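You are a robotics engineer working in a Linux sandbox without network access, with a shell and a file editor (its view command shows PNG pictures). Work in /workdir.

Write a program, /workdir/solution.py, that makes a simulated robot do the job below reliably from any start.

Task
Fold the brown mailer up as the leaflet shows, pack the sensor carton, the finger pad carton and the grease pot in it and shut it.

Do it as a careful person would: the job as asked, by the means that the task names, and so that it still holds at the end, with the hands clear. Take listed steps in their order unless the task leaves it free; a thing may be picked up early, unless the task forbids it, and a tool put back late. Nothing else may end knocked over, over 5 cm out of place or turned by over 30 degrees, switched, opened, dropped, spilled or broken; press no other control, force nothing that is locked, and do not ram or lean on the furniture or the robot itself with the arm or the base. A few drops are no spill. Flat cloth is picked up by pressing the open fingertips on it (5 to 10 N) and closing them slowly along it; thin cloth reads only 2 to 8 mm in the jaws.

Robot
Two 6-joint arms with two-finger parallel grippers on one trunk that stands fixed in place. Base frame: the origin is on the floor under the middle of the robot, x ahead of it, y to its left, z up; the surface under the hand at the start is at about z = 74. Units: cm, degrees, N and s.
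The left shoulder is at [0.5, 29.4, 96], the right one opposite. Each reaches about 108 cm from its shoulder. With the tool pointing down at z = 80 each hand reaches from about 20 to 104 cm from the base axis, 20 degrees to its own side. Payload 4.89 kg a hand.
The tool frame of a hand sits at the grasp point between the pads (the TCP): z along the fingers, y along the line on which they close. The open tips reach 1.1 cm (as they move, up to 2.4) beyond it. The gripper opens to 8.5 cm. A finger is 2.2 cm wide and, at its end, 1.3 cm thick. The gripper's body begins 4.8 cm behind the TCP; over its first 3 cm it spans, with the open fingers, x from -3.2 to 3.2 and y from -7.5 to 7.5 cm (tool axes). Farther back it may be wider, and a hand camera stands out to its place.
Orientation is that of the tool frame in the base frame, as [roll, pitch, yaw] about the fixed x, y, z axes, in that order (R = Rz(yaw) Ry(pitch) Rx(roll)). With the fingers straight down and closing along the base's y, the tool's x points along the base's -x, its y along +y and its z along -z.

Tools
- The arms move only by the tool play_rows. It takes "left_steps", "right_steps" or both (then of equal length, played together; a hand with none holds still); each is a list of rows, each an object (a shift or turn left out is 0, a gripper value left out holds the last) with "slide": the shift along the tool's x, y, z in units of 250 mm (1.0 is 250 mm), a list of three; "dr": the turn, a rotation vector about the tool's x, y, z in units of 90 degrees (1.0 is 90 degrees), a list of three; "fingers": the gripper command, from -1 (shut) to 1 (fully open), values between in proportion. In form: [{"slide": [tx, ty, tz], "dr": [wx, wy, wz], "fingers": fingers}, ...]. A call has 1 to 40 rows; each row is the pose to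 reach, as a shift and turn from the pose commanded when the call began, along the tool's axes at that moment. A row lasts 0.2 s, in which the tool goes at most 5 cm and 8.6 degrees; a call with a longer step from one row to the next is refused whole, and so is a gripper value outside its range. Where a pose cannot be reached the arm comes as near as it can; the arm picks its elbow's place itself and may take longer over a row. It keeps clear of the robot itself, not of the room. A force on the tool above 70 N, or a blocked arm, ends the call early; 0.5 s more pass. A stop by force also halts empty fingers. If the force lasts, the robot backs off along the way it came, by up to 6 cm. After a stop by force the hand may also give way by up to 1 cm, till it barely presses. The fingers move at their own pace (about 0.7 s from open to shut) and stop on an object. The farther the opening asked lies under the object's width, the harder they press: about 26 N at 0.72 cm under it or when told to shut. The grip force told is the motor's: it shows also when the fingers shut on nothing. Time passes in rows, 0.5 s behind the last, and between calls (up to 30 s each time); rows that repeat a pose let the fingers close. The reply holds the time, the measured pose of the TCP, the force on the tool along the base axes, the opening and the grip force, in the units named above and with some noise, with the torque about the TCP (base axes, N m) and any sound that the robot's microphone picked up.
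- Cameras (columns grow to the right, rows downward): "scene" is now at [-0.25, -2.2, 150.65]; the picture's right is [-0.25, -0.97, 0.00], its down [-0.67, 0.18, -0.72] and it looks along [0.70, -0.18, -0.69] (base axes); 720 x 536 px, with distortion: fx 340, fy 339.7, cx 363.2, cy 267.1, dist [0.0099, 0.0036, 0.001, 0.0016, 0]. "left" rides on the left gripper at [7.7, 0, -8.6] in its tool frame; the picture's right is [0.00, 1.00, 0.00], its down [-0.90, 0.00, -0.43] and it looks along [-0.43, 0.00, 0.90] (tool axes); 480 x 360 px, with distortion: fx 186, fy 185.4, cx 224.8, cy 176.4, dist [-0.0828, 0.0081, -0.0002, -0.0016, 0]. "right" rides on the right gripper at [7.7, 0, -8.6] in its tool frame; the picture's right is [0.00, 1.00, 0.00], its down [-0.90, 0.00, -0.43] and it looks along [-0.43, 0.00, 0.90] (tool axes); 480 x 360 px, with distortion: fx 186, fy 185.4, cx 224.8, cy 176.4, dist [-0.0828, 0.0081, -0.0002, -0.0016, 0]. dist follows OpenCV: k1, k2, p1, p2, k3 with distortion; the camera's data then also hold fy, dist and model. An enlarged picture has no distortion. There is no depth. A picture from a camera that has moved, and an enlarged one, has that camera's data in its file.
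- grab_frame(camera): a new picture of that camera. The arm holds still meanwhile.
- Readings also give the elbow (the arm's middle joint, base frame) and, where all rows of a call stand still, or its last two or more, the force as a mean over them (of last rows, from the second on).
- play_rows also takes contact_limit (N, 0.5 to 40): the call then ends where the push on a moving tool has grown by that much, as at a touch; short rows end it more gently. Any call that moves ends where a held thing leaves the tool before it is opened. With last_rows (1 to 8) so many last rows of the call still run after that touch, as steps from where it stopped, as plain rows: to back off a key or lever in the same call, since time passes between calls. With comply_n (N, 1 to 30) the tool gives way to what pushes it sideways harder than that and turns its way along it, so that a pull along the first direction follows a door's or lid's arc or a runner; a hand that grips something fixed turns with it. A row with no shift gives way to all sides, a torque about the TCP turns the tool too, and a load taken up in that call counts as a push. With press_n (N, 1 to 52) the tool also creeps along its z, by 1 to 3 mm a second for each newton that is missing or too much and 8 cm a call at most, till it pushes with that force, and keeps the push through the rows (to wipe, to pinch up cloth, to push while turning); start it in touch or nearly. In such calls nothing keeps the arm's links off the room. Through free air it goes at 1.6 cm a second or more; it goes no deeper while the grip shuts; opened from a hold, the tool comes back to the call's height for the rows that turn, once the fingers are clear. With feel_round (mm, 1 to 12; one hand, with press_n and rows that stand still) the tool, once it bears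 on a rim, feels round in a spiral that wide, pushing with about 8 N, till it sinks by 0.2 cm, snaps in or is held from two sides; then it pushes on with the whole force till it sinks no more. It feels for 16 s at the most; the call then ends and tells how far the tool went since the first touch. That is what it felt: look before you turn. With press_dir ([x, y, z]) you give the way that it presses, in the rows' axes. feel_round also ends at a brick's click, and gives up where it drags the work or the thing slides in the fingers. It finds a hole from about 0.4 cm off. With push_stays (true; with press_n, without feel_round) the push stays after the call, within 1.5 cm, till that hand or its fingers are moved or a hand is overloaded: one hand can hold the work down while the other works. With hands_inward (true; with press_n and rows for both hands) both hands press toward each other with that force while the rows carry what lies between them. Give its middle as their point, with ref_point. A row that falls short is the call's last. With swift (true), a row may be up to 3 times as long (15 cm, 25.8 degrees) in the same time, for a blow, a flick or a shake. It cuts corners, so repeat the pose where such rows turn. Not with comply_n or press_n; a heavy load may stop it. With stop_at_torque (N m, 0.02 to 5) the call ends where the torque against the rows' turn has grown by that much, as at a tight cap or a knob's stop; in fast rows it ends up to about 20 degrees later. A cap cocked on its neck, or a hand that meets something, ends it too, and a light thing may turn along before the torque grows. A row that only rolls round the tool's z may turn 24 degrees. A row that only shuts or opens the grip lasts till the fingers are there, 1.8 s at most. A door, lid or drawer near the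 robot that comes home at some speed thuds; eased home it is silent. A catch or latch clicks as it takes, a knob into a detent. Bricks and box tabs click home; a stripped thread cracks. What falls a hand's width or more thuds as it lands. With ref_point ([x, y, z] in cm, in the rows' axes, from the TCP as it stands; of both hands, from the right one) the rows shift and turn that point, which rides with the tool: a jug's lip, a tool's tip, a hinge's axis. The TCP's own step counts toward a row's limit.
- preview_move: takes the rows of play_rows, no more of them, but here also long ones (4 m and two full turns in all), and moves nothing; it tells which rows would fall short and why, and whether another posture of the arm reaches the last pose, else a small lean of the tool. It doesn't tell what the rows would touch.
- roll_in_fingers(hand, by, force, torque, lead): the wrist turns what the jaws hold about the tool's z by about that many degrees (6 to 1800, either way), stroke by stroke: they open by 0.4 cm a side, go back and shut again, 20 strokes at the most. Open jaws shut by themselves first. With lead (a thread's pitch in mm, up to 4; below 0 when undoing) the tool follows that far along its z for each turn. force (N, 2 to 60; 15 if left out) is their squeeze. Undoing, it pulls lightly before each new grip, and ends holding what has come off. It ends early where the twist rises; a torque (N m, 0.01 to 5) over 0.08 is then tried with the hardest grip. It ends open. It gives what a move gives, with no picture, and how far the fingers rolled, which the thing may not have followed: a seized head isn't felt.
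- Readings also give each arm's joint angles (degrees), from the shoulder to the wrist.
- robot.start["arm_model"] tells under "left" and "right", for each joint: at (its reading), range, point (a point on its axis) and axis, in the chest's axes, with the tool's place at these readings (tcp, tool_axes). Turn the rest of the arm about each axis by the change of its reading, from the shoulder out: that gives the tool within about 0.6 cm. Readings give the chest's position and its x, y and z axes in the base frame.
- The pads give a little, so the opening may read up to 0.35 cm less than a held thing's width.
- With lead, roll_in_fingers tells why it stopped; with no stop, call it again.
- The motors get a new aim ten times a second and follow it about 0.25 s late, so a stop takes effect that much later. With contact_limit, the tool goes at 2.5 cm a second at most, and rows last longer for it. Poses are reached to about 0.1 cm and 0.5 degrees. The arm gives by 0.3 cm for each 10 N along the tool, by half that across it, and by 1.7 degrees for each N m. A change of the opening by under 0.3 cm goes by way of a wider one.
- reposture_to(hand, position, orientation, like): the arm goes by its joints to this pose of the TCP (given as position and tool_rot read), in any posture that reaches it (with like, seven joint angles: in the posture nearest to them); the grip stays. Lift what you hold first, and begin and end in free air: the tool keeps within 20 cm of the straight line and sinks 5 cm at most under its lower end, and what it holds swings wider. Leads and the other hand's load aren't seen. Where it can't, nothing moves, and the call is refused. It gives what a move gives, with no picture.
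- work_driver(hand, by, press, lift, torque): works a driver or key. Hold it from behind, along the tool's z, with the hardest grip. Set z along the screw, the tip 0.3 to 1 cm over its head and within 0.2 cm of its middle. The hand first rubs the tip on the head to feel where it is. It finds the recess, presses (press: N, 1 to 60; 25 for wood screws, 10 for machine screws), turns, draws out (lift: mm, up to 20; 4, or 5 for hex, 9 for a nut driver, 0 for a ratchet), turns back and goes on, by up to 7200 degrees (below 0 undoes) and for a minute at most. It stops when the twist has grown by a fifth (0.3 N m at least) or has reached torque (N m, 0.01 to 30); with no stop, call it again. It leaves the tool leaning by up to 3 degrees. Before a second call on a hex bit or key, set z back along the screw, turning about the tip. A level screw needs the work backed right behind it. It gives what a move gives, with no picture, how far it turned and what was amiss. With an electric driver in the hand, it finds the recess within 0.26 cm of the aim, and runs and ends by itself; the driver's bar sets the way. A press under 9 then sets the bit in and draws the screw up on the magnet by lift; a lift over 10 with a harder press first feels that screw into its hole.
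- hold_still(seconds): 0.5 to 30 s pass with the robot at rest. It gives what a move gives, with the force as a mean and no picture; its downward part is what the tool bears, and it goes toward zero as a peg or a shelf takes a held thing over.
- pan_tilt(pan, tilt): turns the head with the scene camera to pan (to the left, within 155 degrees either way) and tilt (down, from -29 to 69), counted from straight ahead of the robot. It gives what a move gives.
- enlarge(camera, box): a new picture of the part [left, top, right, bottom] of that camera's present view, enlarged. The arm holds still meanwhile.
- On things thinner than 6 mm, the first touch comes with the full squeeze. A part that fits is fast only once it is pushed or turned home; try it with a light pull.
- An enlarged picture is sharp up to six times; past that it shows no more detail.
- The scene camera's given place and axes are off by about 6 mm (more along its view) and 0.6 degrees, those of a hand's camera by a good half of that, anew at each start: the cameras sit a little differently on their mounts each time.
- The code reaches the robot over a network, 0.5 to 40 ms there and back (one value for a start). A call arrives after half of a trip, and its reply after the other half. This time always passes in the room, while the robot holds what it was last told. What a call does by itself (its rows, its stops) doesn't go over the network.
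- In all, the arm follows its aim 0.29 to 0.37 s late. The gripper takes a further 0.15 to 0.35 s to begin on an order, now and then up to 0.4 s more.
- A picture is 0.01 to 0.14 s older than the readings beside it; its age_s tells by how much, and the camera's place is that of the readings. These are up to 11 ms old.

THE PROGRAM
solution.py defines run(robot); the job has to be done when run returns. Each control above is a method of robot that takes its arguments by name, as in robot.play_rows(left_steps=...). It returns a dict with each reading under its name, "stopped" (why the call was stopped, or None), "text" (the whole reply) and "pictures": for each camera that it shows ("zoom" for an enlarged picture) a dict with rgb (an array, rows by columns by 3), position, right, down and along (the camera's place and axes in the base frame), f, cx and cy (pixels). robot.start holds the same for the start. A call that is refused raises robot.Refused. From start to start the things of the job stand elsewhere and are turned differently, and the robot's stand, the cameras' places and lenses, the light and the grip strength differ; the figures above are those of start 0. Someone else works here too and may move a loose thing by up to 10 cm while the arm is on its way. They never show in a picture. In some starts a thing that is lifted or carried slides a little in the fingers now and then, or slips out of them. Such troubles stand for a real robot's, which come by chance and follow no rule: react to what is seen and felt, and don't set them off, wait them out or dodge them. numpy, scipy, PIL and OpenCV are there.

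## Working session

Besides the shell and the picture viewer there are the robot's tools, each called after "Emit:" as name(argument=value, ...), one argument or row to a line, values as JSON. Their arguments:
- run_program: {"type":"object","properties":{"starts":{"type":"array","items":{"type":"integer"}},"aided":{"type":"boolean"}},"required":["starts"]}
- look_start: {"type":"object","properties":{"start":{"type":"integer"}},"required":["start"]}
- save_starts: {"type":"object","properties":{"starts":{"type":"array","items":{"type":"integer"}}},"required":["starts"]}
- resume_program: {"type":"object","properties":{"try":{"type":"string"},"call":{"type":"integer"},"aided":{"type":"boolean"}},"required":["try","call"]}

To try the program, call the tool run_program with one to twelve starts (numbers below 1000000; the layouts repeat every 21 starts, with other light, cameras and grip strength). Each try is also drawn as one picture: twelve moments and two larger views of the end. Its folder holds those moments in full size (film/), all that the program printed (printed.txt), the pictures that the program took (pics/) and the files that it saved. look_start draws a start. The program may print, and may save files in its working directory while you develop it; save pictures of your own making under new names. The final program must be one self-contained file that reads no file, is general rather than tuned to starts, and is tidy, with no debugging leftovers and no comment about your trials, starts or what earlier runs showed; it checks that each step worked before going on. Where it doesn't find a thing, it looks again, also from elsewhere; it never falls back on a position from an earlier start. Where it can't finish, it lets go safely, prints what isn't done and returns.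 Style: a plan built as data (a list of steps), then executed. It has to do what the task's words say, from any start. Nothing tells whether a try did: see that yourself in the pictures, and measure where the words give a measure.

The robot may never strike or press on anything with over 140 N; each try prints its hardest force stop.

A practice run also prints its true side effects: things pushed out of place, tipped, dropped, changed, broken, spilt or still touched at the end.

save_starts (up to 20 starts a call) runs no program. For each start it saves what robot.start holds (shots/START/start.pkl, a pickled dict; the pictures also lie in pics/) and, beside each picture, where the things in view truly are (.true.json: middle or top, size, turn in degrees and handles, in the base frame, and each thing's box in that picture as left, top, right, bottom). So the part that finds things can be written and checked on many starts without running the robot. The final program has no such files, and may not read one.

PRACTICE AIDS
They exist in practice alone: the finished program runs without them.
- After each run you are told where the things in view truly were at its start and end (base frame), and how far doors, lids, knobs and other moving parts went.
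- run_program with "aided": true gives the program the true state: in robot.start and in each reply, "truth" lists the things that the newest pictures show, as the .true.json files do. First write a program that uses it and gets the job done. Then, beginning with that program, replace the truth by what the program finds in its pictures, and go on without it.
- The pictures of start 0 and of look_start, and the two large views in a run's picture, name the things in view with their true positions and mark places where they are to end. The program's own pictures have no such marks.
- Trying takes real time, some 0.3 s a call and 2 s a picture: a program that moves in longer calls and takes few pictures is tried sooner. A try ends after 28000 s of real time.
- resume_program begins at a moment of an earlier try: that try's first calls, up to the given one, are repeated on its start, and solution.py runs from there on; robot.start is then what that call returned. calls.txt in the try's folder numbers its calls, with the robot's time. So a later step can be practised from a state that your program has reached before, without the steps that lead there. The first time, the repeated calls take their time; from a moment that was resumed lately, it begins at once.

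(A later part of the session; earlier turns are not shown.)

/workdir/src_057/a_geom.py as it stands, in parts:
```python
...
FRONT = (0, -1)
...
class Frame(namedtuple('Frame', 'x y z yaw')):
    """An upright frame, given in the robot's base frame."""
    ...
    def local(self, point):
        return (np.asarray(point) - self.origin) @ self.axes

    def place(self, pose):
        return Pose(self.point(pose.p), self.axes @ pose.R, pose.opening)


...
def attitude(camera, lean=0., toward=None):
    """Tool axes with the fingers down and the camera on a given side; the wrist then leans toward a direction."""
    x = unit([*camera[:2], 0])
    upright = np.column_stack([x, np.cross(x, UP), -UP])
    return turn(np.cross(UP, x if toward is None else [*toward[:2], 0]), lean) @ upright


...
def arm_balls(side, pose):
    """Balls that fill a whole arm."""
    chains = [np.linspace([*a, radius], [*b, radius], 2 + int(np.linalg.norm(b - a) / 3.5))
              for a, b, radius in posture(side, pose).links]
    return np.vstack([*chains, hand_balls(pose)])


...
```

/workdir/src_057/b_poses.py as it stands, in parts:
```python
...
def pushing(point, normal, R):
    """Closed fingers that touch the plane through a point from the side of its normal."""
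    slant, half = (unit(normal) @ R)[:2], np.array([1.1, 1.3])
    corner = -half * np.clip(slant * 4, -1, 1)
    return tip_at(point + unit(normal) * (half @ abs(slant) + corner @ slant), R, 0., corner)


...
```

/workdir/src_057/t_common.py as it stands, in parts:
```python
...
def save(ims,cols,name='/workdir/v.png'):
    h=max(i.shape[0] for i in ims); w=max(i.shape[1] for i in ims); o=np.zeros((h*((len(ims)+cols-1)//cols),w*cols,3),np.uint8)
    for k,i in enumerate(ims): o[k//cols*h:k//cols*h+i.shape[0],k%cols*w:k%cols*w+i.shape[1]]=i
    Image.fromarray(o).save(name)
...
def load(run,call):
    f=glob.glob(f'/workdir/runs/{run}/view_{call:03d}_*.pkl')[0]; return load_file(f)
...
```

View /workdir/runs/058_start270/film.png

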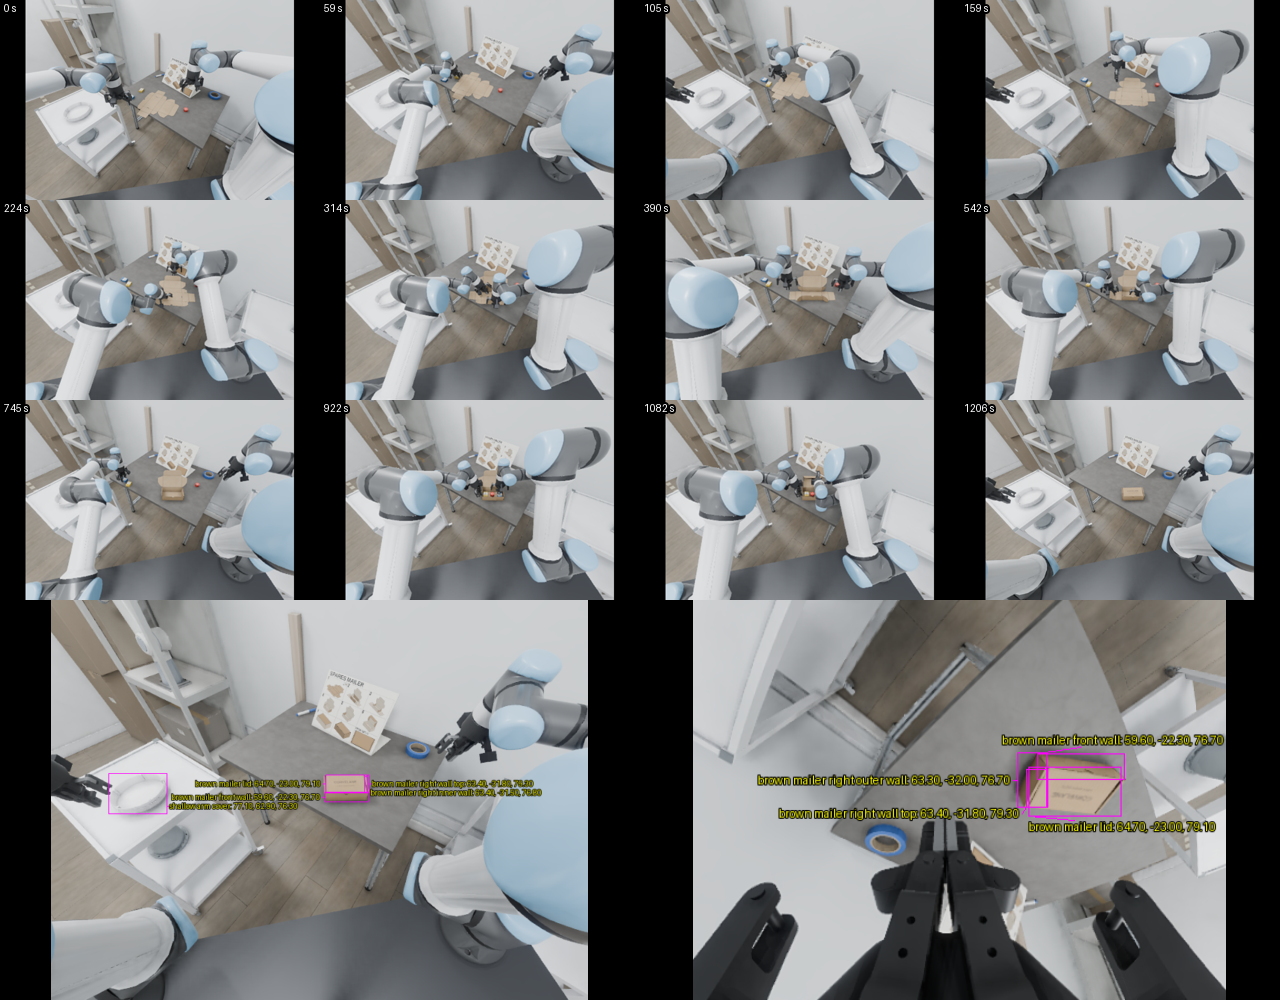

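```bash
cd /workdir; cat > src/t34.py <<'EOF'
def boxgap(balls,t):
    F=Frame(*t['centre'],t['yaw']); q=abs(F.local(balls[:,:3]))-np.array(t['size'])/2
    return (np.linalg.norm(np.maximum(q,0),axis=1)+np.minimum(q.max(1),0)-balls[:,3]).min()
rows=[]
for run in sorted(glob.glob('/workdir/runs/05[3-8]_*')):
    L=[]
    for f in sorted(glob.glob(run+'/view_*')):
        if len(L) and int(f.split('_')[-2])>140 and int(f.split('_')[-2])<380: continue
        d=pickle.load(open(f,'rb')); t=d['truth'].get('mailer leaflet')
        if t: L.append(t)
    try: st=pickle.load(open(run+'/state_4.pkl','rb'))
    except Exception: continue
    if not L: print(run[-12:],'no leaflet'); continue
    F=Frame(*st['frame']); n=st['near']; p=F.place(pushing(np.array([n,26,2.]),(0,1,0),attitude(FRONT)))
    s=int(run.split('start')[1])
    rows.append((s%21,s,round(boxgap(arm_balls(n,p),L[0]),1),round(math.dist(L[0]['centre'],L[-1]['centre']),1),np.round(F[:2]),round(F.yaw)))
for r in sorted(rows):
    if r[2]<2.5 or r[3]>.1: print(*r)
print(len(rows))
EOF
./ot t34.py
```

```text
0 210 -0.5 0.0 [ 60. -27.] -104
0 252 -0.8 0.0 [ 62. -25.] -105
1 211 -1.3 0.0 [ 65. -27.] -105
1 211 -1.2 0.0 [ 65. -26.] -105
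1 232 -1.7 0.0 [ 66. -26.] -105
1 253 -2.2 0.1 [ 68. -24.] -107
2 191 1.5 0.0 [51. 26.] -74
2 212 -1.0 0.0 [53. 25.] -75
2 254 -1.8 0.0 [54. 26.] -75
3 213 -2.3 0.0 [ 64. -18.] -105
3 255 -2.2 0.0 [ 62. -20.] -105
4 214 0.5 0.2 [ 63. -19.] 256
4 256 -0.1 0.0 [ 63. -19.] 255
5 215 -2.3 0.0 [ 63. -10.] -102
5 257 -2.5 0.0 [ 62. -10.] -106
6 174 -2.3 0.0 [ 63. -15.] 255
6 216 -2.3 0.0 [ 63. -15.] 256
6 258 -2.3 0.0 [ 63. -15.] 256
7 175 1.0 0.0 [ 60. -20.] -104
7 217 -0.3 0.0 [ 60. -24.] -103
7 259 -1.9 0.0 [ 65. -19.] -104
8 218 -2.3 0.0 [ 62. -11.] -104
8 239 -2.3 0.0 [ 63. -12.] -103
8 260 -2.3 0.0 [ 62. -13.] -105
9 177 -1.5 0.0 [ 61. -20.] -104
9 219 -2.2 0.0 [ 63. -17.] -104
9 240 -2.1 0.0 [ 63. -17.] -104
9 261 -0.5 0.0 [ 60. -20.] -105
10 178 -1.4 0.0 [ 58. -23.] -102
10 220 -1.7 0.0 [ 59. -22.] -102
10 241 -2.0 0.0 [ 59. -22.] -103
10 262 -2.0 0.0 [ 60. -20.] -103
11 200 -2.9 0.0 [46. 28.] 280
11 221 -2.4 1.1 [47. 29.] -75
11 242 -1.9 0.3 [46. 28.] -75
11 263 -2.8 0.0 [47. 28.] 285
12 201 0.6 0.0 [61. 26.] -74
12 222 0.4 0.0 [61. 26.] -76
12 243 0.0 0.0 [62. 26.] -73
12 264 -0.8 0.0 [63. 26.] -75
13 181 -2.1 0.0 [ 62. -20.] 256
13 223 -1.3 0.0 [ 62. -18.] 255
13 244 0.1 0.0 [ 54. -26.] -104
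13 265 -1.0 0.6 [ 60. -21.] -104
14 203 -2.6 0.0 [47. 30.] -70
14 224 -2.3 0.0 [49. 32.] -65
14 245 -2.1 0.0 [47. 31.] -69
14 266 -2.2 0.0 [47. 30.] -70
15 183 -1.3 0.0 [ 63. -18.] -104
15 225 -0.8 0.0 [ 63. -16.] -103
15 246 -1.0 0.0 [ 63. -18.] -104
15 267 -0.0 0.0 [ 62. -18.] -104
16 184 -2.0 0.0 [ 54. -24.] -105
16 226 -1.1 0.1 [ 54. -26.] -104
16 247 -1.7 0.0 [ 64. -15.] -105
16 268 -0.9 0.0 [ 64. -14.] -104
17 206 -0.3 0.0 [49. 27.] -75
17 227 -2.5 0.0 [50. 28.] -72
17 248 -0.1 0.0 [48. 28.] -74
17 269 -1.2 0.0 [49. 28.] -73
18 228 -0.6 0.0 [ 65. -20.] 255
18 249 -0.2 0.7 [ 65. -21.] 257
18 270 -0.8 1.5 [ 64. -23.] 255
19 229 -1.7 0.0 [ 63. -19.] -103
19 250 -1.9 0.0 [ 63. -19.] -104
19 271 -1.2 0.0 [ 61. -21.] -103
20 230 -0.8 0.0 [ 55. -23.] -104
20 251 -1.1 0.0 [ 55. -24.] -104
68
```

```bash
cd /workdir; ls runs/058_start270/film; sed -n 68,78p runs/058_start270/calls.txt | cut -c1-200; cat > src/t35.py <<'EOF'
a=load('058_start270',69); b=load('058_start270',75); c=load('058_start270',70); d=load('058_start270',107)
save([cv2.resize(v.lens['rgb'],(640,480)) for v in (a,b,c,d)],2)
EOF
./ot t35.py
```

```text
00_0s.png
01_59s.png
02_105s.png
03_159s.png
04_224s.png
05_314s.png
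06_390s.png
07_542s.png
08_745s.png
09_922s.png
10_1082s.png
11_1206s.png
68 183.3 s play_rows
69 183.3 s grab_frame
70 183.5 s enlarge
71 189.0 s play_rows
72 191.7 s play_rows
73 194.8 s play_rows
74 197.1 s play_rows
75 197.1 s grab_frame
76 199.5 s play_rows
77 201.0 s play_rows
78 202.2 s play_rows
```

View /workdir/v.png

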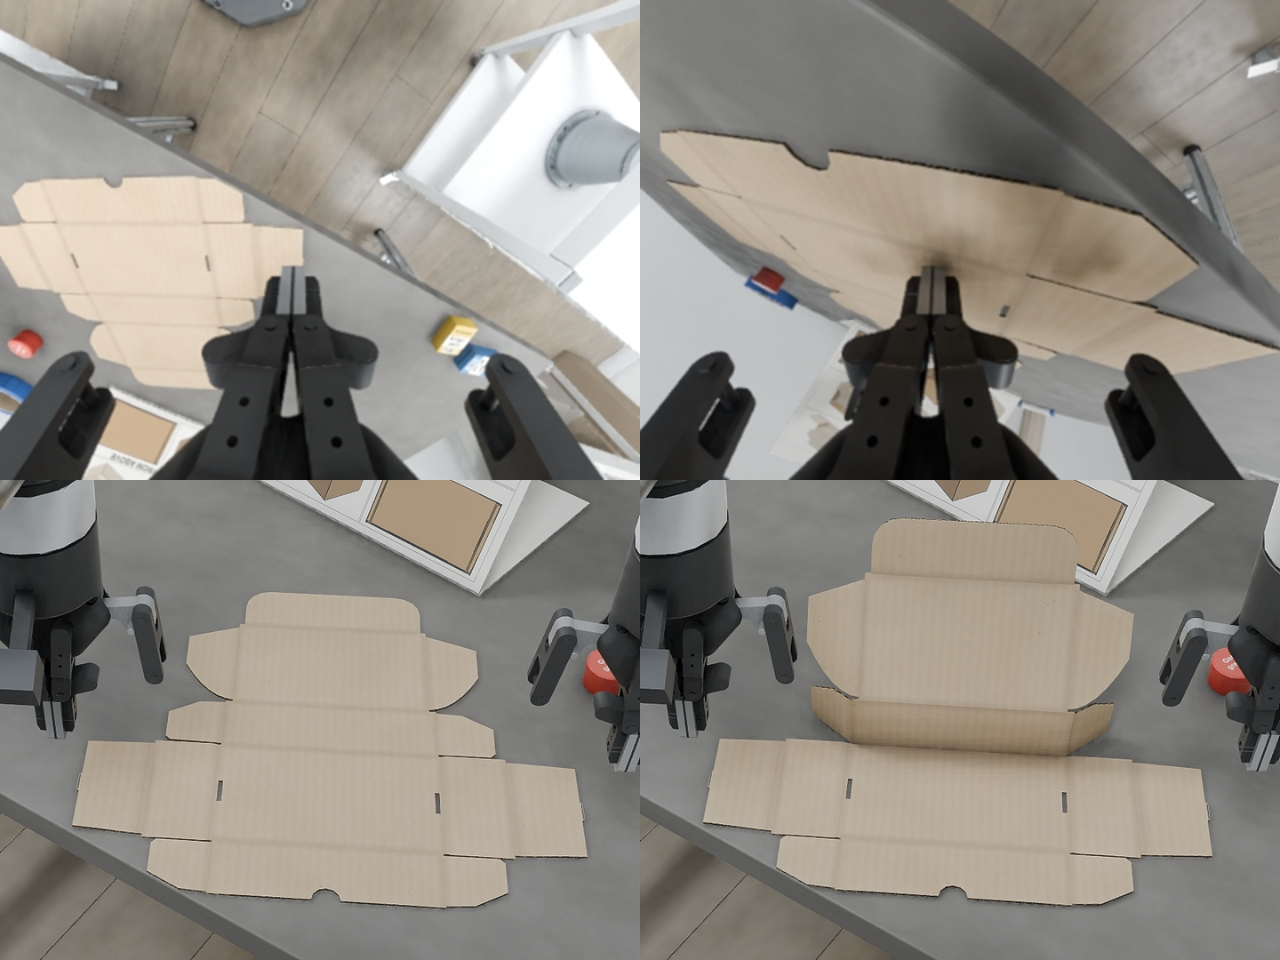

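```bash
cd /workdir; cp -r src src_058
```

```text
(no output)
```

Emit:
run_program(
  starts=[272,273,274,275,276,277,278,279,280,284,287,291],
  aided=true,
)

```text
start 272: the program ran to its end; ended at 1048 s after 414 calls; force stops 1, the hardest at 70 N; side effects: none; picture: runs/059_start272/film.png
truly, at the start (base frame, cm): brown mailer middle [64.6, -10.8, 74.1], turned -139.0 degrees; sensor carton middle [91.7, 11.7, 75.1], turned 118.0 degrees; brown mailer inside top [64.8, -11.1, 74.2], turned -139.0 degrees; finger pad carton middle [89.4, -2.0, 75.0], turned 8.0 degrees; grease pot middle [62.2, -35.2, 75.2], turned 171.0 degrees; brown mailer right lid wing middle [66.9, -29.1, 74.1], turned to 0.0 degrees (shut 90.0, open 0.0); brown mailer right back ear middle [61.1, -23.7, 74.1], turned to 0.0 degrees (shut 90.0, open 0.0); brown mailer right inner wall middle [51.4, -22.0, 74.1], turned to -0.0 degrees (shut 90.0, open 0.0); brown mailer lid middle [74.5, -22.4, 74.1], turned to -0.0 degrees (shut 90.0, open 0.0); brown mailer right wall top middle [53.5, -20.2, 74.1], turned to -0.0 degrees (shut 90.0, open 0.0); brown mailer right outer wall middle [55.7, -18.4, 74.1], turned to -0.0 degrees (shut 90.0, open 0.0); brown mailer tuck flap middle [79.2, -27.9, 74.1], turned to -0.0 degrees (shut 90.0, open 0.0); brown mailer back wall middle [69.6, -16.6, 74.1], turned to -0.0 degrees (shut 90.0, open 0.0); mailer leaflet middle [93.5, -39.0, 87.3], turned -128.0 degrees; brown mailer left front ear middle [68.0, 2.1, 74.1], turned to -0.0 degrees (shut 90.0, open 0.0); brown mailer right front ear middle [51.3, -12.3, 74.1], turned to -0.0 degrees (shut 90.0, open 0.0)
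truly, at the end (base frame, cm): brown mailer middle [53.9, -23.9, 74.1], turned -103.0 degrees; sensor carton middle [52.7, -29.9, 75.3], turned 77.0 degrees; brown mailer inside top [54.3, -23.9, 74.2], turned -103.0 degrees; finger pad carton middle [58.1, -11.0, 75.0], turned 50.0 degrees; grease pot middle [62.5, -50.1, 75.2], turned 172.0 degrees; brown mailer right lid wing middle [60.2, -35.7, 83.2], turned to 0.0 degrees (shut 90.0, open 0.0); brown mailer right wall top middle [51.9, -32.5, 79.3], turned to 94.0 degrees (shut 90.0, open 0.0); brown mailer right outer wall middle [51.8, -32.7, 76.7], turned to 89.4 degrees (shut 90.0, open 0.0); brown mailer right front ear middle [48.9, -31.8, 76.7], turned to 89.4 degrees (shut 90.0, open 0.0); brown mailer right inner wall middle [52.0, -32.2, 76.7], turned to 85.2 degrees (shut 90.0, open 0.0); brown mailer tuck flap middle [66.2, -26.7, 89.0], turned to 21.6 degrees (shut 90.0, open 0.0); brown mailer lid middle [62.3, -25.8, 83.1], turned to -36.8 degrees (shut 90.0, open 0.0); shallow arm cover middle [66.5, 59.4, 76.3], turned -135.0 degrees; brown mailer front wall middle [48.7, -22.7, 76.7], turned to 85.4 degrees (shut 90.0, open 0.0); brown mailer back wall middle [59.0, -25.0, 76.7], turned to 86.1 degrees (shut 90.0, open 0.0); brown mailer left wall top middle [55.8, -15.2, 79.3], turned to 88.5 degrees (shut 90.0, open 0.0)
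truly, parts that move: brown mailer right lid wing turns from 90 (shut) to 0 (open) degrees: 0 at the start, 0 to 0.1 on the way, 0 at the end; brown mailer right back ear turns from 90 (shut) to 0 (open) degrees: 0 at the start, -40.7 to 154 on the way, 89.4 at the end; brown mailer right inner wall turns from 90 (shut) to 0 (open) degrees: -0 at the start, -54.9 to 106 on the way, 85.2 at the end; brown mailer lid turns from 90 (shut) to 0 (open) degrees: -0 at the start, -72.8 to 7.6 on the way, -36.8 at the end; brown mailer right wall top turns from 90 (shut) to 0 (open) degrees: -0 at the start, -0 to 119.7 on the way, 94 at the end; brown mailer right outer wall turns from 90 (shut) to 0 (open) degrees: -0 at the start, -0.3 to 89.9 on the way, 89.4 at the end; brown mailer tuck flap turns from 90 (shut) to 0 (open) degrees: -0 at the start, -1.9 to 139.2 on the way, 21.6 at the end; brown mailer back wall turns from 90 (shut) to 0 (open) degrees: -0 at the start, -0 to 161.4 on the way, 86.1 at the end
Trying to lock the right side wall: stopped in row 3 (left hand): the force on the tool passed its limit at 70 N (the readings are from after the stop); the commanded pose is now the measured one.
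The finger pad carton has slipped from the fingers.
Trying to pack the finger pad carton at the left end: there is no way to move the finger pad carton.
Trying to pack the finger pad carton at the left end: the finger pad carton could not be gripped.
Trying to pack the finger pad carton at the left end: there is no way to move the finger pad carton.
Trying to pack the finger pad carton at the left end: there is no way to move the finger pad carton.
Not done: pack the finger pad carton at the left end; pack the grease pot between them; draw the items together; fold the lid's wings and tuck flap; shut the lid; square the front wall

start 273: the program ran to its end; ended at 1247 s after 503 calls; force stops 0; side effects: none; picture: runs/059_start273/film.png
truly, at the start (base frame, cm): brown mailer middle [76.9, -23.5, 74.1], turned 18.0 degrees; sensor carton middle [96.7, 7.2, 75.1], turned 80.0 degrees; brown mailer inside top [76.8, -23.1, 74.2], turned 18.0 degrees; finger pad carton middle [100.7, -6.7, 75.0], turned -49.0 degrees; grease pot middle [56.5, -39.6, 75.2], turned 38.0 degrees; brown mailer left inner wall middle [60.4, -28.8, 74.1], turned to -0.0 degrees (shut 90.0, open 0.0); brown mailer left front ear middle [68.7, -34.0, 74.1], turned to -0.0 degrees (shut 90.0, open 0.0); brown mailer left wall top middle [63.1, -27.9, 74.1], turned to -0.0 degrees (shut 90.0, open 0.0); brown mailer left outer wall middle [65.7, -27.1, 74.1], turned to -0.0 degrees (shut 90.0, open 0.0); brown mailer left back ear middle [64.1, -19.7, 74.1], turned to 0.0 degrees (shut 90.0, open 0.0); brown mailer front wall middle [79.2, -30.8, 74.1], turned to 0.0 degrees (shut 90.0, open 0.0); brown mailer left lid wing middle [62.5, -11.9, 74.1], turned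 to 0.0 degrees (shut 90.0, open 0.0); brown mailer back wall middle [74.5, -16.1, 74.1], turned to -0.0 degrees (shut 90.0, open 0.0); brown mailer tuck flap middle [69.9, -2.0, 74.1], turned to -0.0 degrees (shut 90.0, open 0.0); brown mailer right front ear middle [89.7, -27.2, 74.1], turned to -0.0 degrees (shut 90.0, open 0.0); brown mailer lid middle [72.2, -8.9, 74.1], turned to -0.0 degrees (shut 90.0, open 0.0)
truly, at the end (base frame, cm): brown mailer middle [61.1, -26.1, 74.1], turned -104.0 degrees; brown mailer right wall top middle [59.0, -34.7, 79.3], turned to 88.2 degrees (shut 90.0, open 0.0); brown mailer right lid wing middle [58.9, -34.1, 77.3], turned to 88.8 degrees (shut 90.0, open 0.0); brown mailer right outer wall middle [58.9, -34.9, 76.7], turned to 89.5 degrees (shut 90.0, open 0.0); brown mailer right inner wall middle [59.0, -34.4, 76.8], turned to 91.0 degrees (shut 90.0, open 0.0); brown mailer lid middle [61.1, -26.1, 79.3], turned to 89.0 degrees (shut 90.0, open 0.0); brown mailer tuck flap middle [56.3, -24.9, 76.9], turned to 90.6 degrees (shut 90.0, open 0.0); brown mailer front wall middle [56.1, -24.8, 76.7], turned to 89.0 degrees (shut 90.0, open 0.0); shallow arm cover middle [73.5, 59.4, 76.3], turned -135.0 degrees; brown mailer back wall middle [66.0, -27.3, 76.7], turned to 91.5 degrees (shut 90.0, open 0.0); brown mailer left wall top middle [63.3, -17.5, 79.3], turned to 89.9 degrees (shut 90.0, open 0.0); brown mailer left lid wing middle [63.0, -18.0, 77.3], turned to 89.1 degrees (shut 90.0, open 0.0)
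truly, parts that move: brown mailer left inner wall turns from 90 (shut) to 0 (open) degrees: -0 at the start, -4.2 to 104 on the way, 89.3 at the end; brown mailer left front ear turns from 90 (shut) to 0 (open) degrees: -0 at the start, -52 to 158.7 on the way, 89.4 at the end; brown mailer left wall top turns from 90 (shut) to 0 (open) degrees: -0 at the start, -0 to 93.9 on the way, 89.9 at the end; brown mailer left outer wall turns from 90 (shut) to 0 (open) degrees: -0 at the start, -0.3 to 91 on the way, 89.5 at the end; brown mailer left back ear turns from 90 (shut) to 0 (open) degrees: 0 at the start, -72.9 to 152.7 on the way, 89.5 at the end; brown mailer front wall turns from 90 (shut) to 0 (open) degrees: 0 at the start, 0 to 155.5 on the way, 89 at the end; brown mailer left lid wing turns from 90 (shut) to 0 (open) degrees: 0 at the start, 0 to 150.3 on the way, 89.1 at the end; brown mailer back wall turns from 90 (shut) to 0 (open) degrees: -0 at the start, -0 to 161.6 on the way, 91.5 at the end
The grease pot has slipped from the fingers.
The mailer is folded, packed and shut.

start 274: the program ran to its end; ended at 1193 s after 481 calls; force stops 0; side effects: none; picture: runs/059_start274/film.png
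truly, at the start (base frame, cm): brown mailer middle [79.1, -15.8, 74.1], turned -148.0 degrees; sensor carton middle [98.4, -2.8, 75.1], turned -44.0 degrees; brown mailer inside top [79.3, -16.1, 74.2], turned -148.0 degrees; finger pad carton middle [104.3, -12.3, 75.0], turned -82.0 degrees; grease pot middle [59.4, -43.9, 75.2], turned -5.0 degrees; brown mailer front wall middle [75.0, -9.2, 74.1], turned to 0.0 degrees (shut 90.0, open 0.0); brown mailer left front ear middle [84.5, -3.5, 74.1], turned to -0.0 degrees (shut 90.0, open 0.0); brown mailer right lid wing middle [78.6, -34.2, 74.1], turned to 0.0 degrees (shut 90.0, open 0.0); brown mailer right inner wall middle [64.4, -24.9, 74.1], turned to -0.0 degrees (shut 90.0, open 0.0); brown mailer right back ear middle [73.7, -28.0, 74.1], turned to 0.0 degrees (shut 90.0, open 0.0); brown mailer right front ear middle [65.7, -15.2, 74.1], turned to -0.0 degrees (shut 90.0, open 0.0); brown mailer right wall top middle [66.7, -23.4, 74.1], turned to -0.0 degrees (shut 90.0, open 0.0); brown mailer right outer wall middle [69.1, -21.9, 74.1], turned to -0.0 degrees (shut 90.0, open 0.0); brown mailer left outer wall middle [89.0, -9.6, 74.1], turned to -0.0 degrees (shut 90.0, open 0.0); brown mailer left wall top middle [91.4, -8.1, 74.1], turned to -0.0 degrees (shut 90.0, open 0.0); brown mailer left inner wall middle [93.8, -6.6, 74.1], turned to -0.0 degrees (shut 90.0, open 0.0)
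truly, at the end (base frame, cm): brown mailer middle [66.5, -24.5, 74.1], turned -104.0 degrees; brown mailer right wall top middle [64.4, -33.2, 79.3], turned to 91.9 degrees (shut 90.0, open 0.0); brown mailer right lid wing middle [64.4, -32.6, 77.3], turned to 88.8 degrees (shut 90.0, open 0.0); brown mailer right outer wall middle [64.4, -33.4, 76.7], turned to 89.5 degrees (shut 90.0, open 0.0); brown mailer right inner wall middle [64.5, -32.9, 76.8], turned to 87.3 degrees (shut 90.0, open 0.0); shallow arm cover middle [73.5, 52.3, 76.3], turned -135.0 degrees; brown mailer lid middle [66.5, -24.5, 79.2], turned to 89.8 degrees (shut 90.0, open 0.0); brown mailer tuck flap middle [61.7, -23.4, 76.8], turned to 89.8 degrees (shut 90.0, open 0.0); brown mailer front wall middle [61.5, -23.3, 76.7], turned to 88.9 degrees (shut 90.0, open 0.0); brown mailer back wall middle [71.4, -25.7, 76.7], turned to 91.5 degrees (shut 90.0, open 0.0)
truly, parts that move: brown mailer front wall turns from 90 (shut) to 0 (open) degrees: 0 at the start, 0 to 158.4 on the way, 88.9 at the end; brown mailer left front ear turns from 90 (shut) to 0 (open) degrees: -0 at the start, -62.4 to 159 on the way, 89.4 at the end; brown mailer right lid wing turns from 90 (shut) to 0 (open) degrees: 0 at the start, 0 to 149.5 on the way, 88.8 at the end; brown mailer right inner wall turns from 90 (shut) to 0 (open) degrees: -0 at the start, -42 to 103.2 on the way, 87.3 at the end; brown mailer right back ear turns from 90 (shut) to 0 (open) degrees: 0 at the start, -34.8 to 157.9 on the way, 89.5 at the end; brown mailer right front ear turns from 90 (shut) to 0 (open) degrees: -0 at the start, -62.4 to 157.6 on the way, 89.4 at the end; brown mailer right wall top turns from 90 (shut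) to 0 (open) degrees: -0 at the start, -0 to 110 on the way, 91.9 at the end; brown mailer right outer wall turns from 90 (shut) to 0 (open) degrees: -0 at the start, -0.2 to 90.4 on the way, 89.5 at the end
The mailer is folded, packed and shut.

start 275: the program ran to its end; ended at 1135 s after 444 calls; force stops 0; side effects: none; picture: runs/059_start275/film.png
truly, at the start (base frame, cm): brown mailer middle [55.7, 56.0, 74.1], turned -136.0 degrees; sensor carton middle [47.3, 74.8, 75.1], turned 6.0 degrees; brown mailer inside top [55.9, 55.7, 74.2], turned -136.0 degrees; finger pad carton middle [59.7, 80.1, 75.0], turned 99.0 degrees; grease pot middle [47.0, 13.1, 75.2], turned -55.0 degrees; brown mailer front wall middle [50.4, 61.6, 74.1], turned to 0.0 degrees (shut 90.0, open 0.0); brown mailer right front ear middle [42.5, 53.9, 74.1], turned to -0.0 degrees (shut 90.0, open 0.0); brown mailer left front ear middle [58.5, 69.1, 74.1], turned to -0.0 degrees (shut 90.0, open 0.0); brown mailer right lid wing middle [58.9, 37.8, 74.1], turned to 0.0 degrees (shut 90.0, open 0.0)
truly, at the end (base frame, cm): brown mailer middle [52.6, 24.6, 74.1], turned -74.0 degrees; sensor carton middle [54.4, 19.8, 75.3], turned -76.0 degrees; grease pot middle [52.8, 24.7, 75.4], turned -9.0 degrees; brown mailer left wall top middle [50.1, 33.2, 79.3], turned to 91.3 degrees (shut 90.0, open 0.0); brown mailer left lid wing middle [50.2, 32.5, 77.2], turned to 89.2 degrees (shut 90.0, open 0.0); brown mailer left outer wall middle [50.0, 33.4, 76.7], turned to 89.5 degrees (shut 90.0, open 0.0); brown mailer left inner wall middle [50.2, 32.9, 76.8], turned to 87.9 degrees (shut 90.0, open 0.0); brown mailer left front ear middle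 [47.3, 32.3, 76.6], turned to 89.4 degrees (shut 90.0, open 0.0); brown mailer lid middle [52.6, 24.6, 79.2], turned to 90.1 degrees (shut 90.0, open 0.0); brown mailer back wall middle [57.4, 26.1, 76.7], turned to 91.5 degrees (shut 90.0, open 0.0); brown mailer tuck flap middle [47.9, 23.2, 76.7], turned to 89.4 degrees (shut 90.0, open 0.0); brown mailer front wall middle [47.7, 23.2, 76.7], turned to 89.0 degrees (shut 90.0, open 0.0); brown mailer right wall top middle [55.1, 16.1, 79.3], turned to 89.2 degrees (shut 90.0, open 0.0); brown mailer right lid wing middle [54.8, 16.7, 77.2], turned to 88.8 degrees (shut 90.0, open 0.0); brown mailer right inner wall middle [55.0, 16.4, 76.8], turned to 90.0 degrees (shut 90.0, open 0.0); brown mailer right back ear middle [57.8, 16.9, 76.5], turned to 89.5 degrees (shut 90.0, open 0.0)
truly, parts that move: brown mailer front wall turns from 90 (shut) to 0 (open) degrees: 0 at the start, 0 to 157.5 on the way, 89 at the end; brown mailer right front ear turns from 90 (shut) to 0 (open) degrees: -0 at the start, -59.3 to 156.8 on the way, 89.4 at the end; brown mailer left front ear turns from 90 (shut) to 0 (open) degrees: -0 at the start, -59.3 to 160.4 on the way, 89.4 at the end; brown mailer right lid wing turns from 90 (shut) to 0 (open) degrees: 0 at the start, 0 to 146.2 on the way, 88.8 at the end; brown mailer right outer wall turns from 90 (shut) to 0 (open) degrees: -0 at the start, -0.3 to 90.3 on the way, 89.5 at the end; brown mailer right wall top turns from 90 (shut) to 0 (open) degrees: -0 at the start, -0 to 107.5 on the way, 89.2 at the end; brown mailer right inner wall turns from 90 (shut) to 0 (open) degrees: -0 at the start, -48.3 to 105.5 on the way, 90 at the end; brown mailer right back ear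 turns from 90 (shut) to 0 (open) degrees: 0 at the start, -74.4 to 151.6 on the way, 89.5 at the end
The mailer is folded, packed and shut.

start 276: the program ran to its end; ended at 1268 s after 500 calls; force stops 1, the hardest at 70 N; side effects: none; picture: runs/059_start276/film.png
truly, at the start (base frame, cm): brown mailer middle [81.5, -19.0, 74.1], turned 43.0 degrees; sensor carton middle [86.6, 11.0, 75.1], turned 0.0 degrees; brown mailer inside top [81.2, -18.7, 74.2], turned 43.0 degrees; finger pad carton middle [91.8, 2.5, 75.0], turned -129.0 degrees; grease pot middle [47.0, -21.2, 75.2], turned 103.0 degrees; brown mailer tuck flap middle [66.0, -2.5, 74.1], turned to -0.0 degrees (shut 90.0, open 0.0); brown mailer left inner wall middle [68.9, -30.8, 74.1], turned to -0.0 degrees (shut 90.0, open 0.0); brown mailer left wall top middle [70.9, -28.9, 74.1], turned to -0.0 degrees (shut 90.0, open 0.0); brown mailer left back ear middle [68.2, -21.0, 74.1], turned to 0.0 degrees (shut 90.0, open 0.0); brown mailer left outer wall middle [72.9, -27.0, 74.1], turned to -0.0 degrees (shut 90.0, open 0.0); brown mailer left lid wing middle [63.5, -14.7, 74.1], turned to 0.0 degrees (shut 90.0, open 0.0); brown mailer lid middle [71.0, -7.8, 74.1], turned to -0.0 degrees (shut 90.0, open 0.0); brown mailer right lid wing middle [78.3, -0.7, 74.1], turned to 0.0 degrees (shut 90.0, open 0.0); brown mailer left front ear middle [78.6, -32.0, 74.1], turned to -0.0 degrees (shut 90.0, open 0.0); brown mailer back wall middle [76.2, -13.3, 74.1], turned to -0.0 degrees (shut 90.0, open 0.0); brown mailer right back ear middle [84.3, -5.9, 74.1], turned to 0.0 degrees (shut 90.0, open 0.0)
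truly, at the end (base frame, cm): brown mailer middle [62.5, -18.3, 74.1], turned -103.0 degrees; brown mailer right wall top middle [60.5, -27.0, 79.3], turned to 89.1 degrees (shut 90.0, open 0.0); brown mailer right outer wall middle [60.5, -27.2, 76.7], turned to 89.5 degrees (shut 90.0, open 0.0); brown mailer right lid wing middle [60.5, -26.4, 77.3], turned to 88.8 degrees (shut 90.0, open 0.0); brown mailer right inner wall middle [60.6, -26.7, 76.8], turned to 90.1 degrees (shut 90.0, open 0.0); shallow arm cover middle [70.0, 62.9, 76.3], turned -135.0 degrees; brown mailer lid middle [62.5, -18.3, 79.3], turned to 89.1 degrees (shut 90.0, open 0.0); brown mailer tuck flap middle [57.7, -17.2, 76.9], turned to 90.5 degrees (shut 90.0, open 0.0); brown mailer front wall middle [57.5, -17.2, 76.7], turned to 89.0 degrees (shut 90.0, open 0.0)
truly, parts that move: brown mailer tuck flap turns from 90 (shut) to 0 (open) degrees: -0 at the start, -2.6 to 138.5 on the way, 90.5 at the end; brown mailer left inner wall turns from 90 (shut) to 0 (open) degrees: -0 at the start, -11.2 to 100.6 on the way, 90.5 at the end; brown mailer left wall top turns from 90 (shut) to 0 (open) degrees: -0 at the start, -0 to 93.9 on the way, 88.7 at the end; brown mailer left back ear turns from 90 (shut) to 0 (open) degrees: 0 at the start, -74.8 to 155.8 on the way, 89.5 at the end; brown mailer left outer wall turns from 90 (shut) to 0 (open) degrees: -0 at the start, -0.3 to 90.7 on the way, 89.5 at the end; brown mailer left lid wing turns from 90 (shut) to 0 (open) degrees: 0 at the start, 0 to 150.4 on the way, 89.1 at the end; brown mailer lid turns from 90 (shut) to 0 (open) degrees: -0 at the start, -72.8 to 89.2 on the way, 89.1 at the end; brown mailer right lid wing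 turns from 90 (shut) to 0 (open) degrees: 0 at the start, 0 to 149.7 on the way, 88.8 at the end
Trying to lock the right side wall: stopped in row 3 (left hand): the force on the tool passed its limit at 70 N (the readings are from after the stop); the commanded pose is now the measured one.
The mailer is folded, packed and shut.

start 277: the program ran to its end; ended at 1149 s after 455 calls; force stops 0; side effects: none; picture: runs/059_start277/film.png
truly, at the start (base frame, cm): brown mailer middle [80.6, -10.5, 74.1], turned 150.0 degrees; sensor carton middle [88.0, 6.5, 75.1], turned 83.0 degrees; brown mailer inside top [80.4, -10.8, 74.2], turned 150.0 degrees; finger pad carton middle [105.9, 11.0, 75.0], turned -135.0 degrees; grease pot middle [69.5, -39.4, 75.2], turned 157.0 degrees; brown mailer tuck flap middle [69.5, -30.1, 74.1], turned to -0.0 degrees (shut 90.0, open 0.0); brown mailer right inner wall middle [65.6, -1.9, 74.1], turned to -0.0 degrees (shut 90.0, open 0.0); brown mailer right front ear middle [74.7, 1.5, 74.1], turned to -0.0 degrees (shut 90.0, open 0.0); brown mailer right wall top middle [68.0, -3.3, 74.1], turned to -0.0 degrees (shut 90.0, open 0.0); brown mailer right lid wing middle [64.1, -18.9, 74.1], turned to 0.0 degrees (shut 90.0, open 0.0); brown mailer lid middle [73.1, -23.8, 74.1], turned to -0.0 degrees (shut 90.0, open 0.0); brown mailer right outer wall middle [70.4, -4.7, 74.1], turned to -0.0 degrees (shut 90.0, open 0.0); brown mailer left lid wing middle [81.8, -28.9, 74.1], turned to 0.0 degrees (shut 90.0, open 0.0); brown mailer right back ear middle [67.3, -11.6, 74.1], turned to 0.0 degrees (shut 90.0, open 0.0); brown mailer back wall middle [76.8, -17.2, 74.1], turned to -0.0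 degrees (shut 90.0, open 0.0); brown mailer front wall middle [84.4, -3.8, 74.1], turned to 0.0 degrees (shut 90.0, open 0.0)
truly, at the end (base frame, cm): brown mailer middle [62.1, -16.8, 74.1], turned -104.0 degrees; brown mailer right wall top middle [60.0, -25.5, 79.3], turned to 88.7 degrees (shut 90.0, open 0.0); brown mailer right front ear middle [57.1, -24.7, 76.6], turned to 89.4 degrees (shut 90.0, open 0.0); brown mailer right outer wall middle [59.9, -25.7, 76.7], turned to 89.5 degrees (shut 90.0, open 0.0); brown mailer right lid wing middle [60.0, -24.8, 77.2], turned to 89.7 degrees (shut 90.0, open 0.0); brown mailer right inner wall middle [60.0, -25.2, 76.8], turned to 90.5 degrees (shut 90.0, open 0.0); brown mailer lid middle [62.0, -16.8, 79.1], turned to 90.6 degrees (shut 90.0, open 0.0)
truly, parts that move: brown mailer tuck flap turns from 90 (shut) to 0 (open) degrees: -0 at the start, -3.4 to 139.3 on the way, 88.9 at the end; brown mailer right inner wall turns from 90 (shut) to 0 (open) degrees: -0 at the start, -34.7 to 105.2 on the way, 90.5 at the end; brown mailer right front ear turns from 90 (shut) to 0 (open) degrees: -0 at the start, -64.4 to 153.9 on the way, 89.4 at the end; brown mailer right wall top turns from 90 (shut) to 0 (open) degrees: -0 at the start, -0 to 99.4 on the way, 88.7 at the end; brown mailer right lid wing turns from 90 (shut) to 0 (open) degrees: 0 at the start, 0 to 151.4 on the way, 89.7 at the end; brown mailer lid turns from 90 (shut) to 0 (open) degrees: -0 at the start, -71.5 to 90.9 on the way, 90.6 at the end; brown mailer right outer wall turns from 90 (shut) to 0 (open) degrees: -0 at the start, -0.3 to 89.7 on the way, 89.5 at the end; brown mailer left lid wing turns from 90 (shut) to 0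 (open) degrees: 0 at the start, 0 to 148.3 on the way, 88.8 at the end
The mailer is folded, packed and shut.

start 278: the program ran to its end; ended at 1143 s after 466 calls; force stops 0; side effects: none; picture: runs/059_start278/film.png
truly, at the start (base frame, cm): brown mailer middle [71.0, -1.5, 74.1], turned -127.0 degrees; sensor carton middle [86.0, 23.7, 75.1], turned -8.0 degrees; brown mailer inside top [71.3, -1.7, 74.2], turned -127.0 degrees; finger pad carton middle [95.9, 13.8, 75.0], turned 74.0 degrees; grease pot middle [49.4, -12.4, 75.2], turned -27.0 degrees; brown mailer right inner wall middle [60.7, -15.4, 74.1], turned to -0.0 degrees (shut 90.0, open 0.0); brown mailer right wall top middle [62.3, -13.1, 74.1], turned to -0.0 degrees (shut 90.0, open 0.0); brown mailer right outer wall middle [64.0, -10.9, 74.1], turned to -0.0 degrees (shut 90.0, open 0.0); brown mailer right back ear middle [70.4, -14.8, 74.1], turned to 0.0 degrees (shut 90.0, open 0.0); brown mailer right front ear middle [58.3, -5.9, 74.1], turned to -0.0 degrees (shut 90.0, open 0.0); brown mailer right lid wing middle [77.3, -18.8, 74.1], turned to 0.0 degrees (shut 90.0, open 0.0); brown mailer left front ear middle [71.5, 11.9, 74.1], turned to -0.0 degrees (shut 90.0, open 0.0); brown mailer back wall middle [77.1, -6.1, 74.1], turned to -0.0 degrees (shut 90.0, open 0.0); brown mailer front wall middle [64.8, 3.1, 74.1], turned to 0.0 degrees (shut 90.0, open 0.0); brown mailer left inner wall middle [81.2, 12.4, 74.1], turned to -0.0 degrees (shut 90.0, open 0.0); brown mailer left wall top middle [79.6, 10.2, 74.1], turned to -0.0 degrees (shut 90.0, open 0.0)
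truly, at the end (base frame, cm): brown mailer middle [61.8, -11.1, 74.1], turned -100.0 degrees; shallow arm cover middle [66.5, 66.5, 76.3], turned -135.0 degrees; brown mailer right wall top middle [60.3, -19.9, 79.3], turned to 90.9 degrees (shut 90.0, open 0.0); masking tape middle [74.5, -62.7, 75.2], turned -135.0 degrees; brown mailer right outer wall middle [60.3, -20.1, 76.7], turned to 89.5 degrees (shut 90.0, open 0.0); brown mailer right lid wing middle [60.3, -19.2, 77.3], turned to 92.1 degrees (shut 90.0, open 0.0); brown mailer right inner wall middle [60.4, -19.6, 76.8], turned to 88.3 degrees (shut 90.0, open 0.0)
truly, parts that move: brown mailer right inner wall turns from 90 (shut) to 0 (open) degrees: -0 at the start, -42.7 to 105.8 on the way, 88.3 at the end; brown mailer right wall top turns from 90 (shut) to 0 (open) degrees: -0 at the start, -0 to 107 on the way, 90.9 at the end; brown mailer right outer wall turns from 90 (shut) to 0 (open) degrees: -0 at the start, -0.2 to 90.4 on the way, 89.5 at the end; brown mailer right back ear turns from 90 (shut) to 0 (open) degrees: 0 at the start, -39.6 to 156.5 on the way, 89.5 at the end; brown mailer right front ear turns from 90 (shut) to 0 (open) degrees: -0 at the start, -60.2 to 157.7 on the way, 89.4 at the end; brown mailer right lid wing turns from 90 (shut) to 0 (open) degrees: 0 at the start, 0 to 155.2 on the way, 92.1 at the end; brown mailer left front ear turns from 90 (shut) to 0 (open) degrees: -0 at the start, -60.2 to 152.5 on the way, 89.4 at the end; brown mailer back wall turns from 90 (shut) to 0 (open) degrees: -0 at the start, -0 to 160.7 on the way, 91.5 at the end
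The finger pad carton has slipped from the fingers.
The mailer is folded, packed and shut.

start 279: the program ran to its end; ended at 1148 s after 479 calls; force stops 0; side effects: none; picture: runs/059_start279/film.png
truly, at the start (base frame, cm): brown mailer middle [72.5, -5.3, 74.1], turned 172.0 degrees; sensor carton middle [95.1, 15.4, 75.1], turned 89.0 degrees; brown mailer inside top [72.4, -5.7, 74.2], turned 172.0 degrees; finger pad carton middle [99.5, -0.2, 75.0], turned 82.0 degrees; grease pot middle [52.8, -28.8, 75.2], turned 169.0 degrees; brown mailer right lid wing middle [60.3, -19.2, 74.1], turned to 0.0 degrees (shut 90.0, open 0.0); brown mailer tuck flap middle [69.4, -27.7, 74.1], turned to -0.0 degrees (shut 90.0, open 0.0); brown mailer lid middle [70.4, -20.5, 74.1], turned to -0.0 degrees (shut 90.0, open 0.0); brown mailer right back ear middle [60.5, -11.3, 74.1], turned to 0.0 degrees (shut 90.0, open 0.0); brown mailer back wall middle [71.4, -13.0, 74.1], turned to -0.0 degrees (shut 90.0, open 0.0); brown mailer right front ear middle [62.6, 3.7, 74.1], turned to -0.0 degrees (shut 90.0, open 0.0); brown mailer right outer wall middle [60.9, -3.7, 74.1], turned to -0.0 degrees (shut 90.0, open 0.0); brown mailer right wall top middle [58.1, -3.3, 74.1], turned to -0.0 degrees (shut 90.0, open 0.0); brown mailer right inner wall middle [55.4, -2.9, 74.1], turned to -0.0 degrees (shut 90.0, open 0.0); brown mailer left lid wing middle [80.4, -22.0, 74.1], turned to 0.0 degrees (shut 90.0, open 0.0); brown mailer front wall middle [73.5, 2.3, 74.1], turned to 0.0 degrees (shut 90.0, open 0.0)
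truly, at the end (base frame, cm): brown mailer middle [62.3, -15.5, 74.1], turned -100.0 degrees; brown mailer right wall top middle [60.7, -24.2, 79.3], turned to 89.1 degrees (shut 90.0, open 0.0); shallow arm cover middle [70.0, 62.9, 76.3], turned -135.0 degrees; brown mailer right outer wall middle [60.7, -24.4, 76.7], turned to 89.5 degrees (shut 90.0, open 0.0); brown mailer right lid wing middle [60.7, -23.6, 77.3], turned to 88.8 degrees (shut 90.0, open 0.0); brown mailer right inner wall middle [60.8, -23.9, 76.8], turned to 90.1 degrees (shut 90.0, open 0.0)
truly, parts that move: brown mailer right lid wing turns from 90 (shut) to 0 (open) degrees: 0 at the start, 0 to 149.3 on the way, 88.8 at the end; brown mailer tuck flap turns from 90 (shut) to 0 (open) degrees: -0 at the start, -1.3 to 139.1 on the way, 90.3 at the end; brown mailer lid turns from 90 (shut) to 0 (open) degrees: -0 at the start, -73.6 to 89.6 on the way, 89.3 at the end; brown mailer right back ear turns from 90 (shut) to 0 (open) degrees: 0 at the start, -41.5 to 154.4 on the way, 89.5 at the end; brown mailer back wall turns from 90 (shut) to 0 (open) degrees: -0 at the start, -0 to 161.8 on the way, 91.5 at the end; brown mailer right front ear turns from 90 (shut) to 0 (open) degrees: -0 at the start, -61.3 to 154.8 on the way, 89.4 at the end; brown mailer right outer wall turns from 90 (shut) to 0 (open) degrees: -0 at the start, -0.3 to 89.6 on the way, 89.5 at the end; brown mailer right wall top turns from 90 (shut) to 0 (open) degrees: -0 at the start, -0 to 118.6 on the way, 89.1 at the end
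The mailer is folded, packed and shut.

start 280: the program ran to its end; ended at 1185 s after 489 calls; force stops 0; side effects: none; picture: runs/059_start280/film.png
truly, at the start (base frame, cm): brown mailer middle [67.8, -19.6, 74.1], turned 39.0 degrees; sensor carton middle [88.9, 19.5, 75.1], turned 142.0 degrees; brown mailer inside top [67.6, -19.3, 74.2], turned 39.0 degrees; finger pad carton middle [101.7, 0.3, 75.0], turned -11.0 degrees; grease pot middle [49.0, -34.5, 75.2], turned -168.0 degrees; brown mailer tuck flap middle [53.6, -2.1, 74.1], turned to -0.0 degrees (shut 90.0, open 0.0); brown mailer right lid wing middle [65.9, -1.2, 74.1], turned to 0.0 degrees (shut 90.0, open 0.0); brown mailer left inner wall middle [54.5, -30.6, 74.1], turned to -0.0 degrees (shut 90.0, open 0.0); brown mailer left front ear middle [64.1, -32.4, 74.1], turned to -0.0 degrees (shut 90.0, open 0.0); brown mailer lid middle [58.2, -7.8, 74.1], turned to -0.0 degrees (shut 90.0, open 0.0); brown mailer left wall top middle [56.6, -28.8, 74.1], turned to -0.0 degrees (shut 90.0, open 0.0); brown mailer left outer wall middle [58.8, -27.0, 74.1], turned to -0.0 degrees (shut 90.0, open 0.0); brown mailer right back ear middle [71.6, -6.8, 74.1], turned to 0.0 degrees (shut 90.0, open 0.0); brown mailer left back ear middle [54.5, -20.8, 74.1], turned to 0.0 degrees (shut 90.0, open 0.0); brown mailer left lid wing middle [50.2, -14.1, 74.1], turned to 0.0 degrees (shut 90.0, open 0.0); brown mailer back wall middle [63.0, -13.6, 74.1], turned to -0.0 degrees (shut 90.0, open 0.0)
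truly, at the end (base frame, cm): brown mailer middle [60.8, -16.3, 74.1], turned -103.0 degrees; brown mailer right wall top middle [58.8, -24.9, 79.3], turned to 93.9 degrees (shut 90.0, open 0.0); shallow arm cover middle [70.0, 62.9, 76.3], turned -135.0 degrees; brown mailer right outer wall middle [58.8, -25.1, 76.7], turned to 89.5 degrees (shut 90.0, open 0.0); brown mailer right lid wing middle [58.8, -24.3, 77.3], turned to 88.8 degrees (shut 90.0, open 0.0); brown mailer right inner wall middle [58.9, -24.6, 76.7], turned to 85.3 degrees (shut 90.0, open 0.0); brown mailer lid middle [60.8, -16.3, 79.2], turned to 90.0 degrees (shut 90.0, open 0.0)
truly, parts that move: brown mailer tuck flap turns from 90 (shut) to 0 (open) degrees: -0 at the start, -3 to 139.3 on the way, 89.6 at the end; brown mailer right lid wing turns from 90 (shut) to 0 (open) degrees: 0 at the start, 0 to 148.3 on the way, 88.8 at the end; brown mailer left inner wall turns from 90 (shut) to 0 (open) degrees: -0 at the start, -54.8 to 105.4 on the way, 90.4 at the end; brown mailer left front ear turns from 90 (shut) to 0 (open) degrees: -0 at the start, -54.7 to 158.6 on the way, 89.4 at the end; brown mailer lid turns from 90 (shut) to 0 (open) degrees: -0 at the start, -72.8 to 90.1 on the way, 90 at the end; brown mailer left wall top turns from 90 (shut) to 0 (open) degrees: -0 at the start, -0 to 105.4 on the way, 88.8 at the end; brown mailer left outer wall turns from 90 (shut) to 0 (open) degrees: -0 at the start, -0.3 to 90.4 on the way, 89.5 at the end; brown mailer right back ear turns from 90 (shut) to 0 (open) degrees: 0 at the start, -40.1 to 150.4 on the way, 89.5 at the end
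The mailer is folded, packed and shut.

start 284: the program ran to its end; ended at 1239 s after 496 calls; force stops 0; side effects: none; picture: runs/059_start284/film.png
truly, at the start (base frame, cm): brown mailer middle [60.6, 52.3, 74.1], turned 95.0 degrees; sensor carton middle [54.8, 79.3, 75.1], turned 178.0 degrees; brown mailer inside top [60.2, 52.2, 74.2], turned 95.0 degrees; finger pad carton middle [44.1, 76.5, 75.0], turned -173.0 degrees; grease pot middle [56.7, 16.7, 75.2], turned 169.0 degrees; brown mailer right lid wing middle [44.4, 61.2, 74.1], turned to 0.0 degrees (shut 90.0, open 0.0); brown mailer right inner wall middle [59.3, 69.5, 74.1], turned to -0.0 degrees (shut 90.0, open 0.0); brown mailer right back ear middle [52.3, 62.7, 74.1], turned to 0.0 degrees (shut 90.0, open 0.0); brown mailer left inner wall middle [62.0, 35.0, 74.1], turned to -0.0 degrees (shut 90.0, open 0.0); brown mailer right wall top middle [59.5, 66.7, 74.1], turned to -0.0 degrees (shut 90.0, open 0.0); brown mailer left wall top middle [61.8, 37.8, 74.1], turned to -0.0 degrees (shut 90.0, open 0.0); brown mailer left lid wing middle [46.1, 40.9, 74.1], turned to 0.0 degrees (shut 90.0, open 0.0); brown mailer left back ear middle [54.0, 40.6, 74.1], turned to 0.0 degrees (shut 90.0, open 0.0); brown mailer right outer wall middle [59.7, 63.9, 74.1], turned to -0.0 degrees (shut 90.0, open 0.0)
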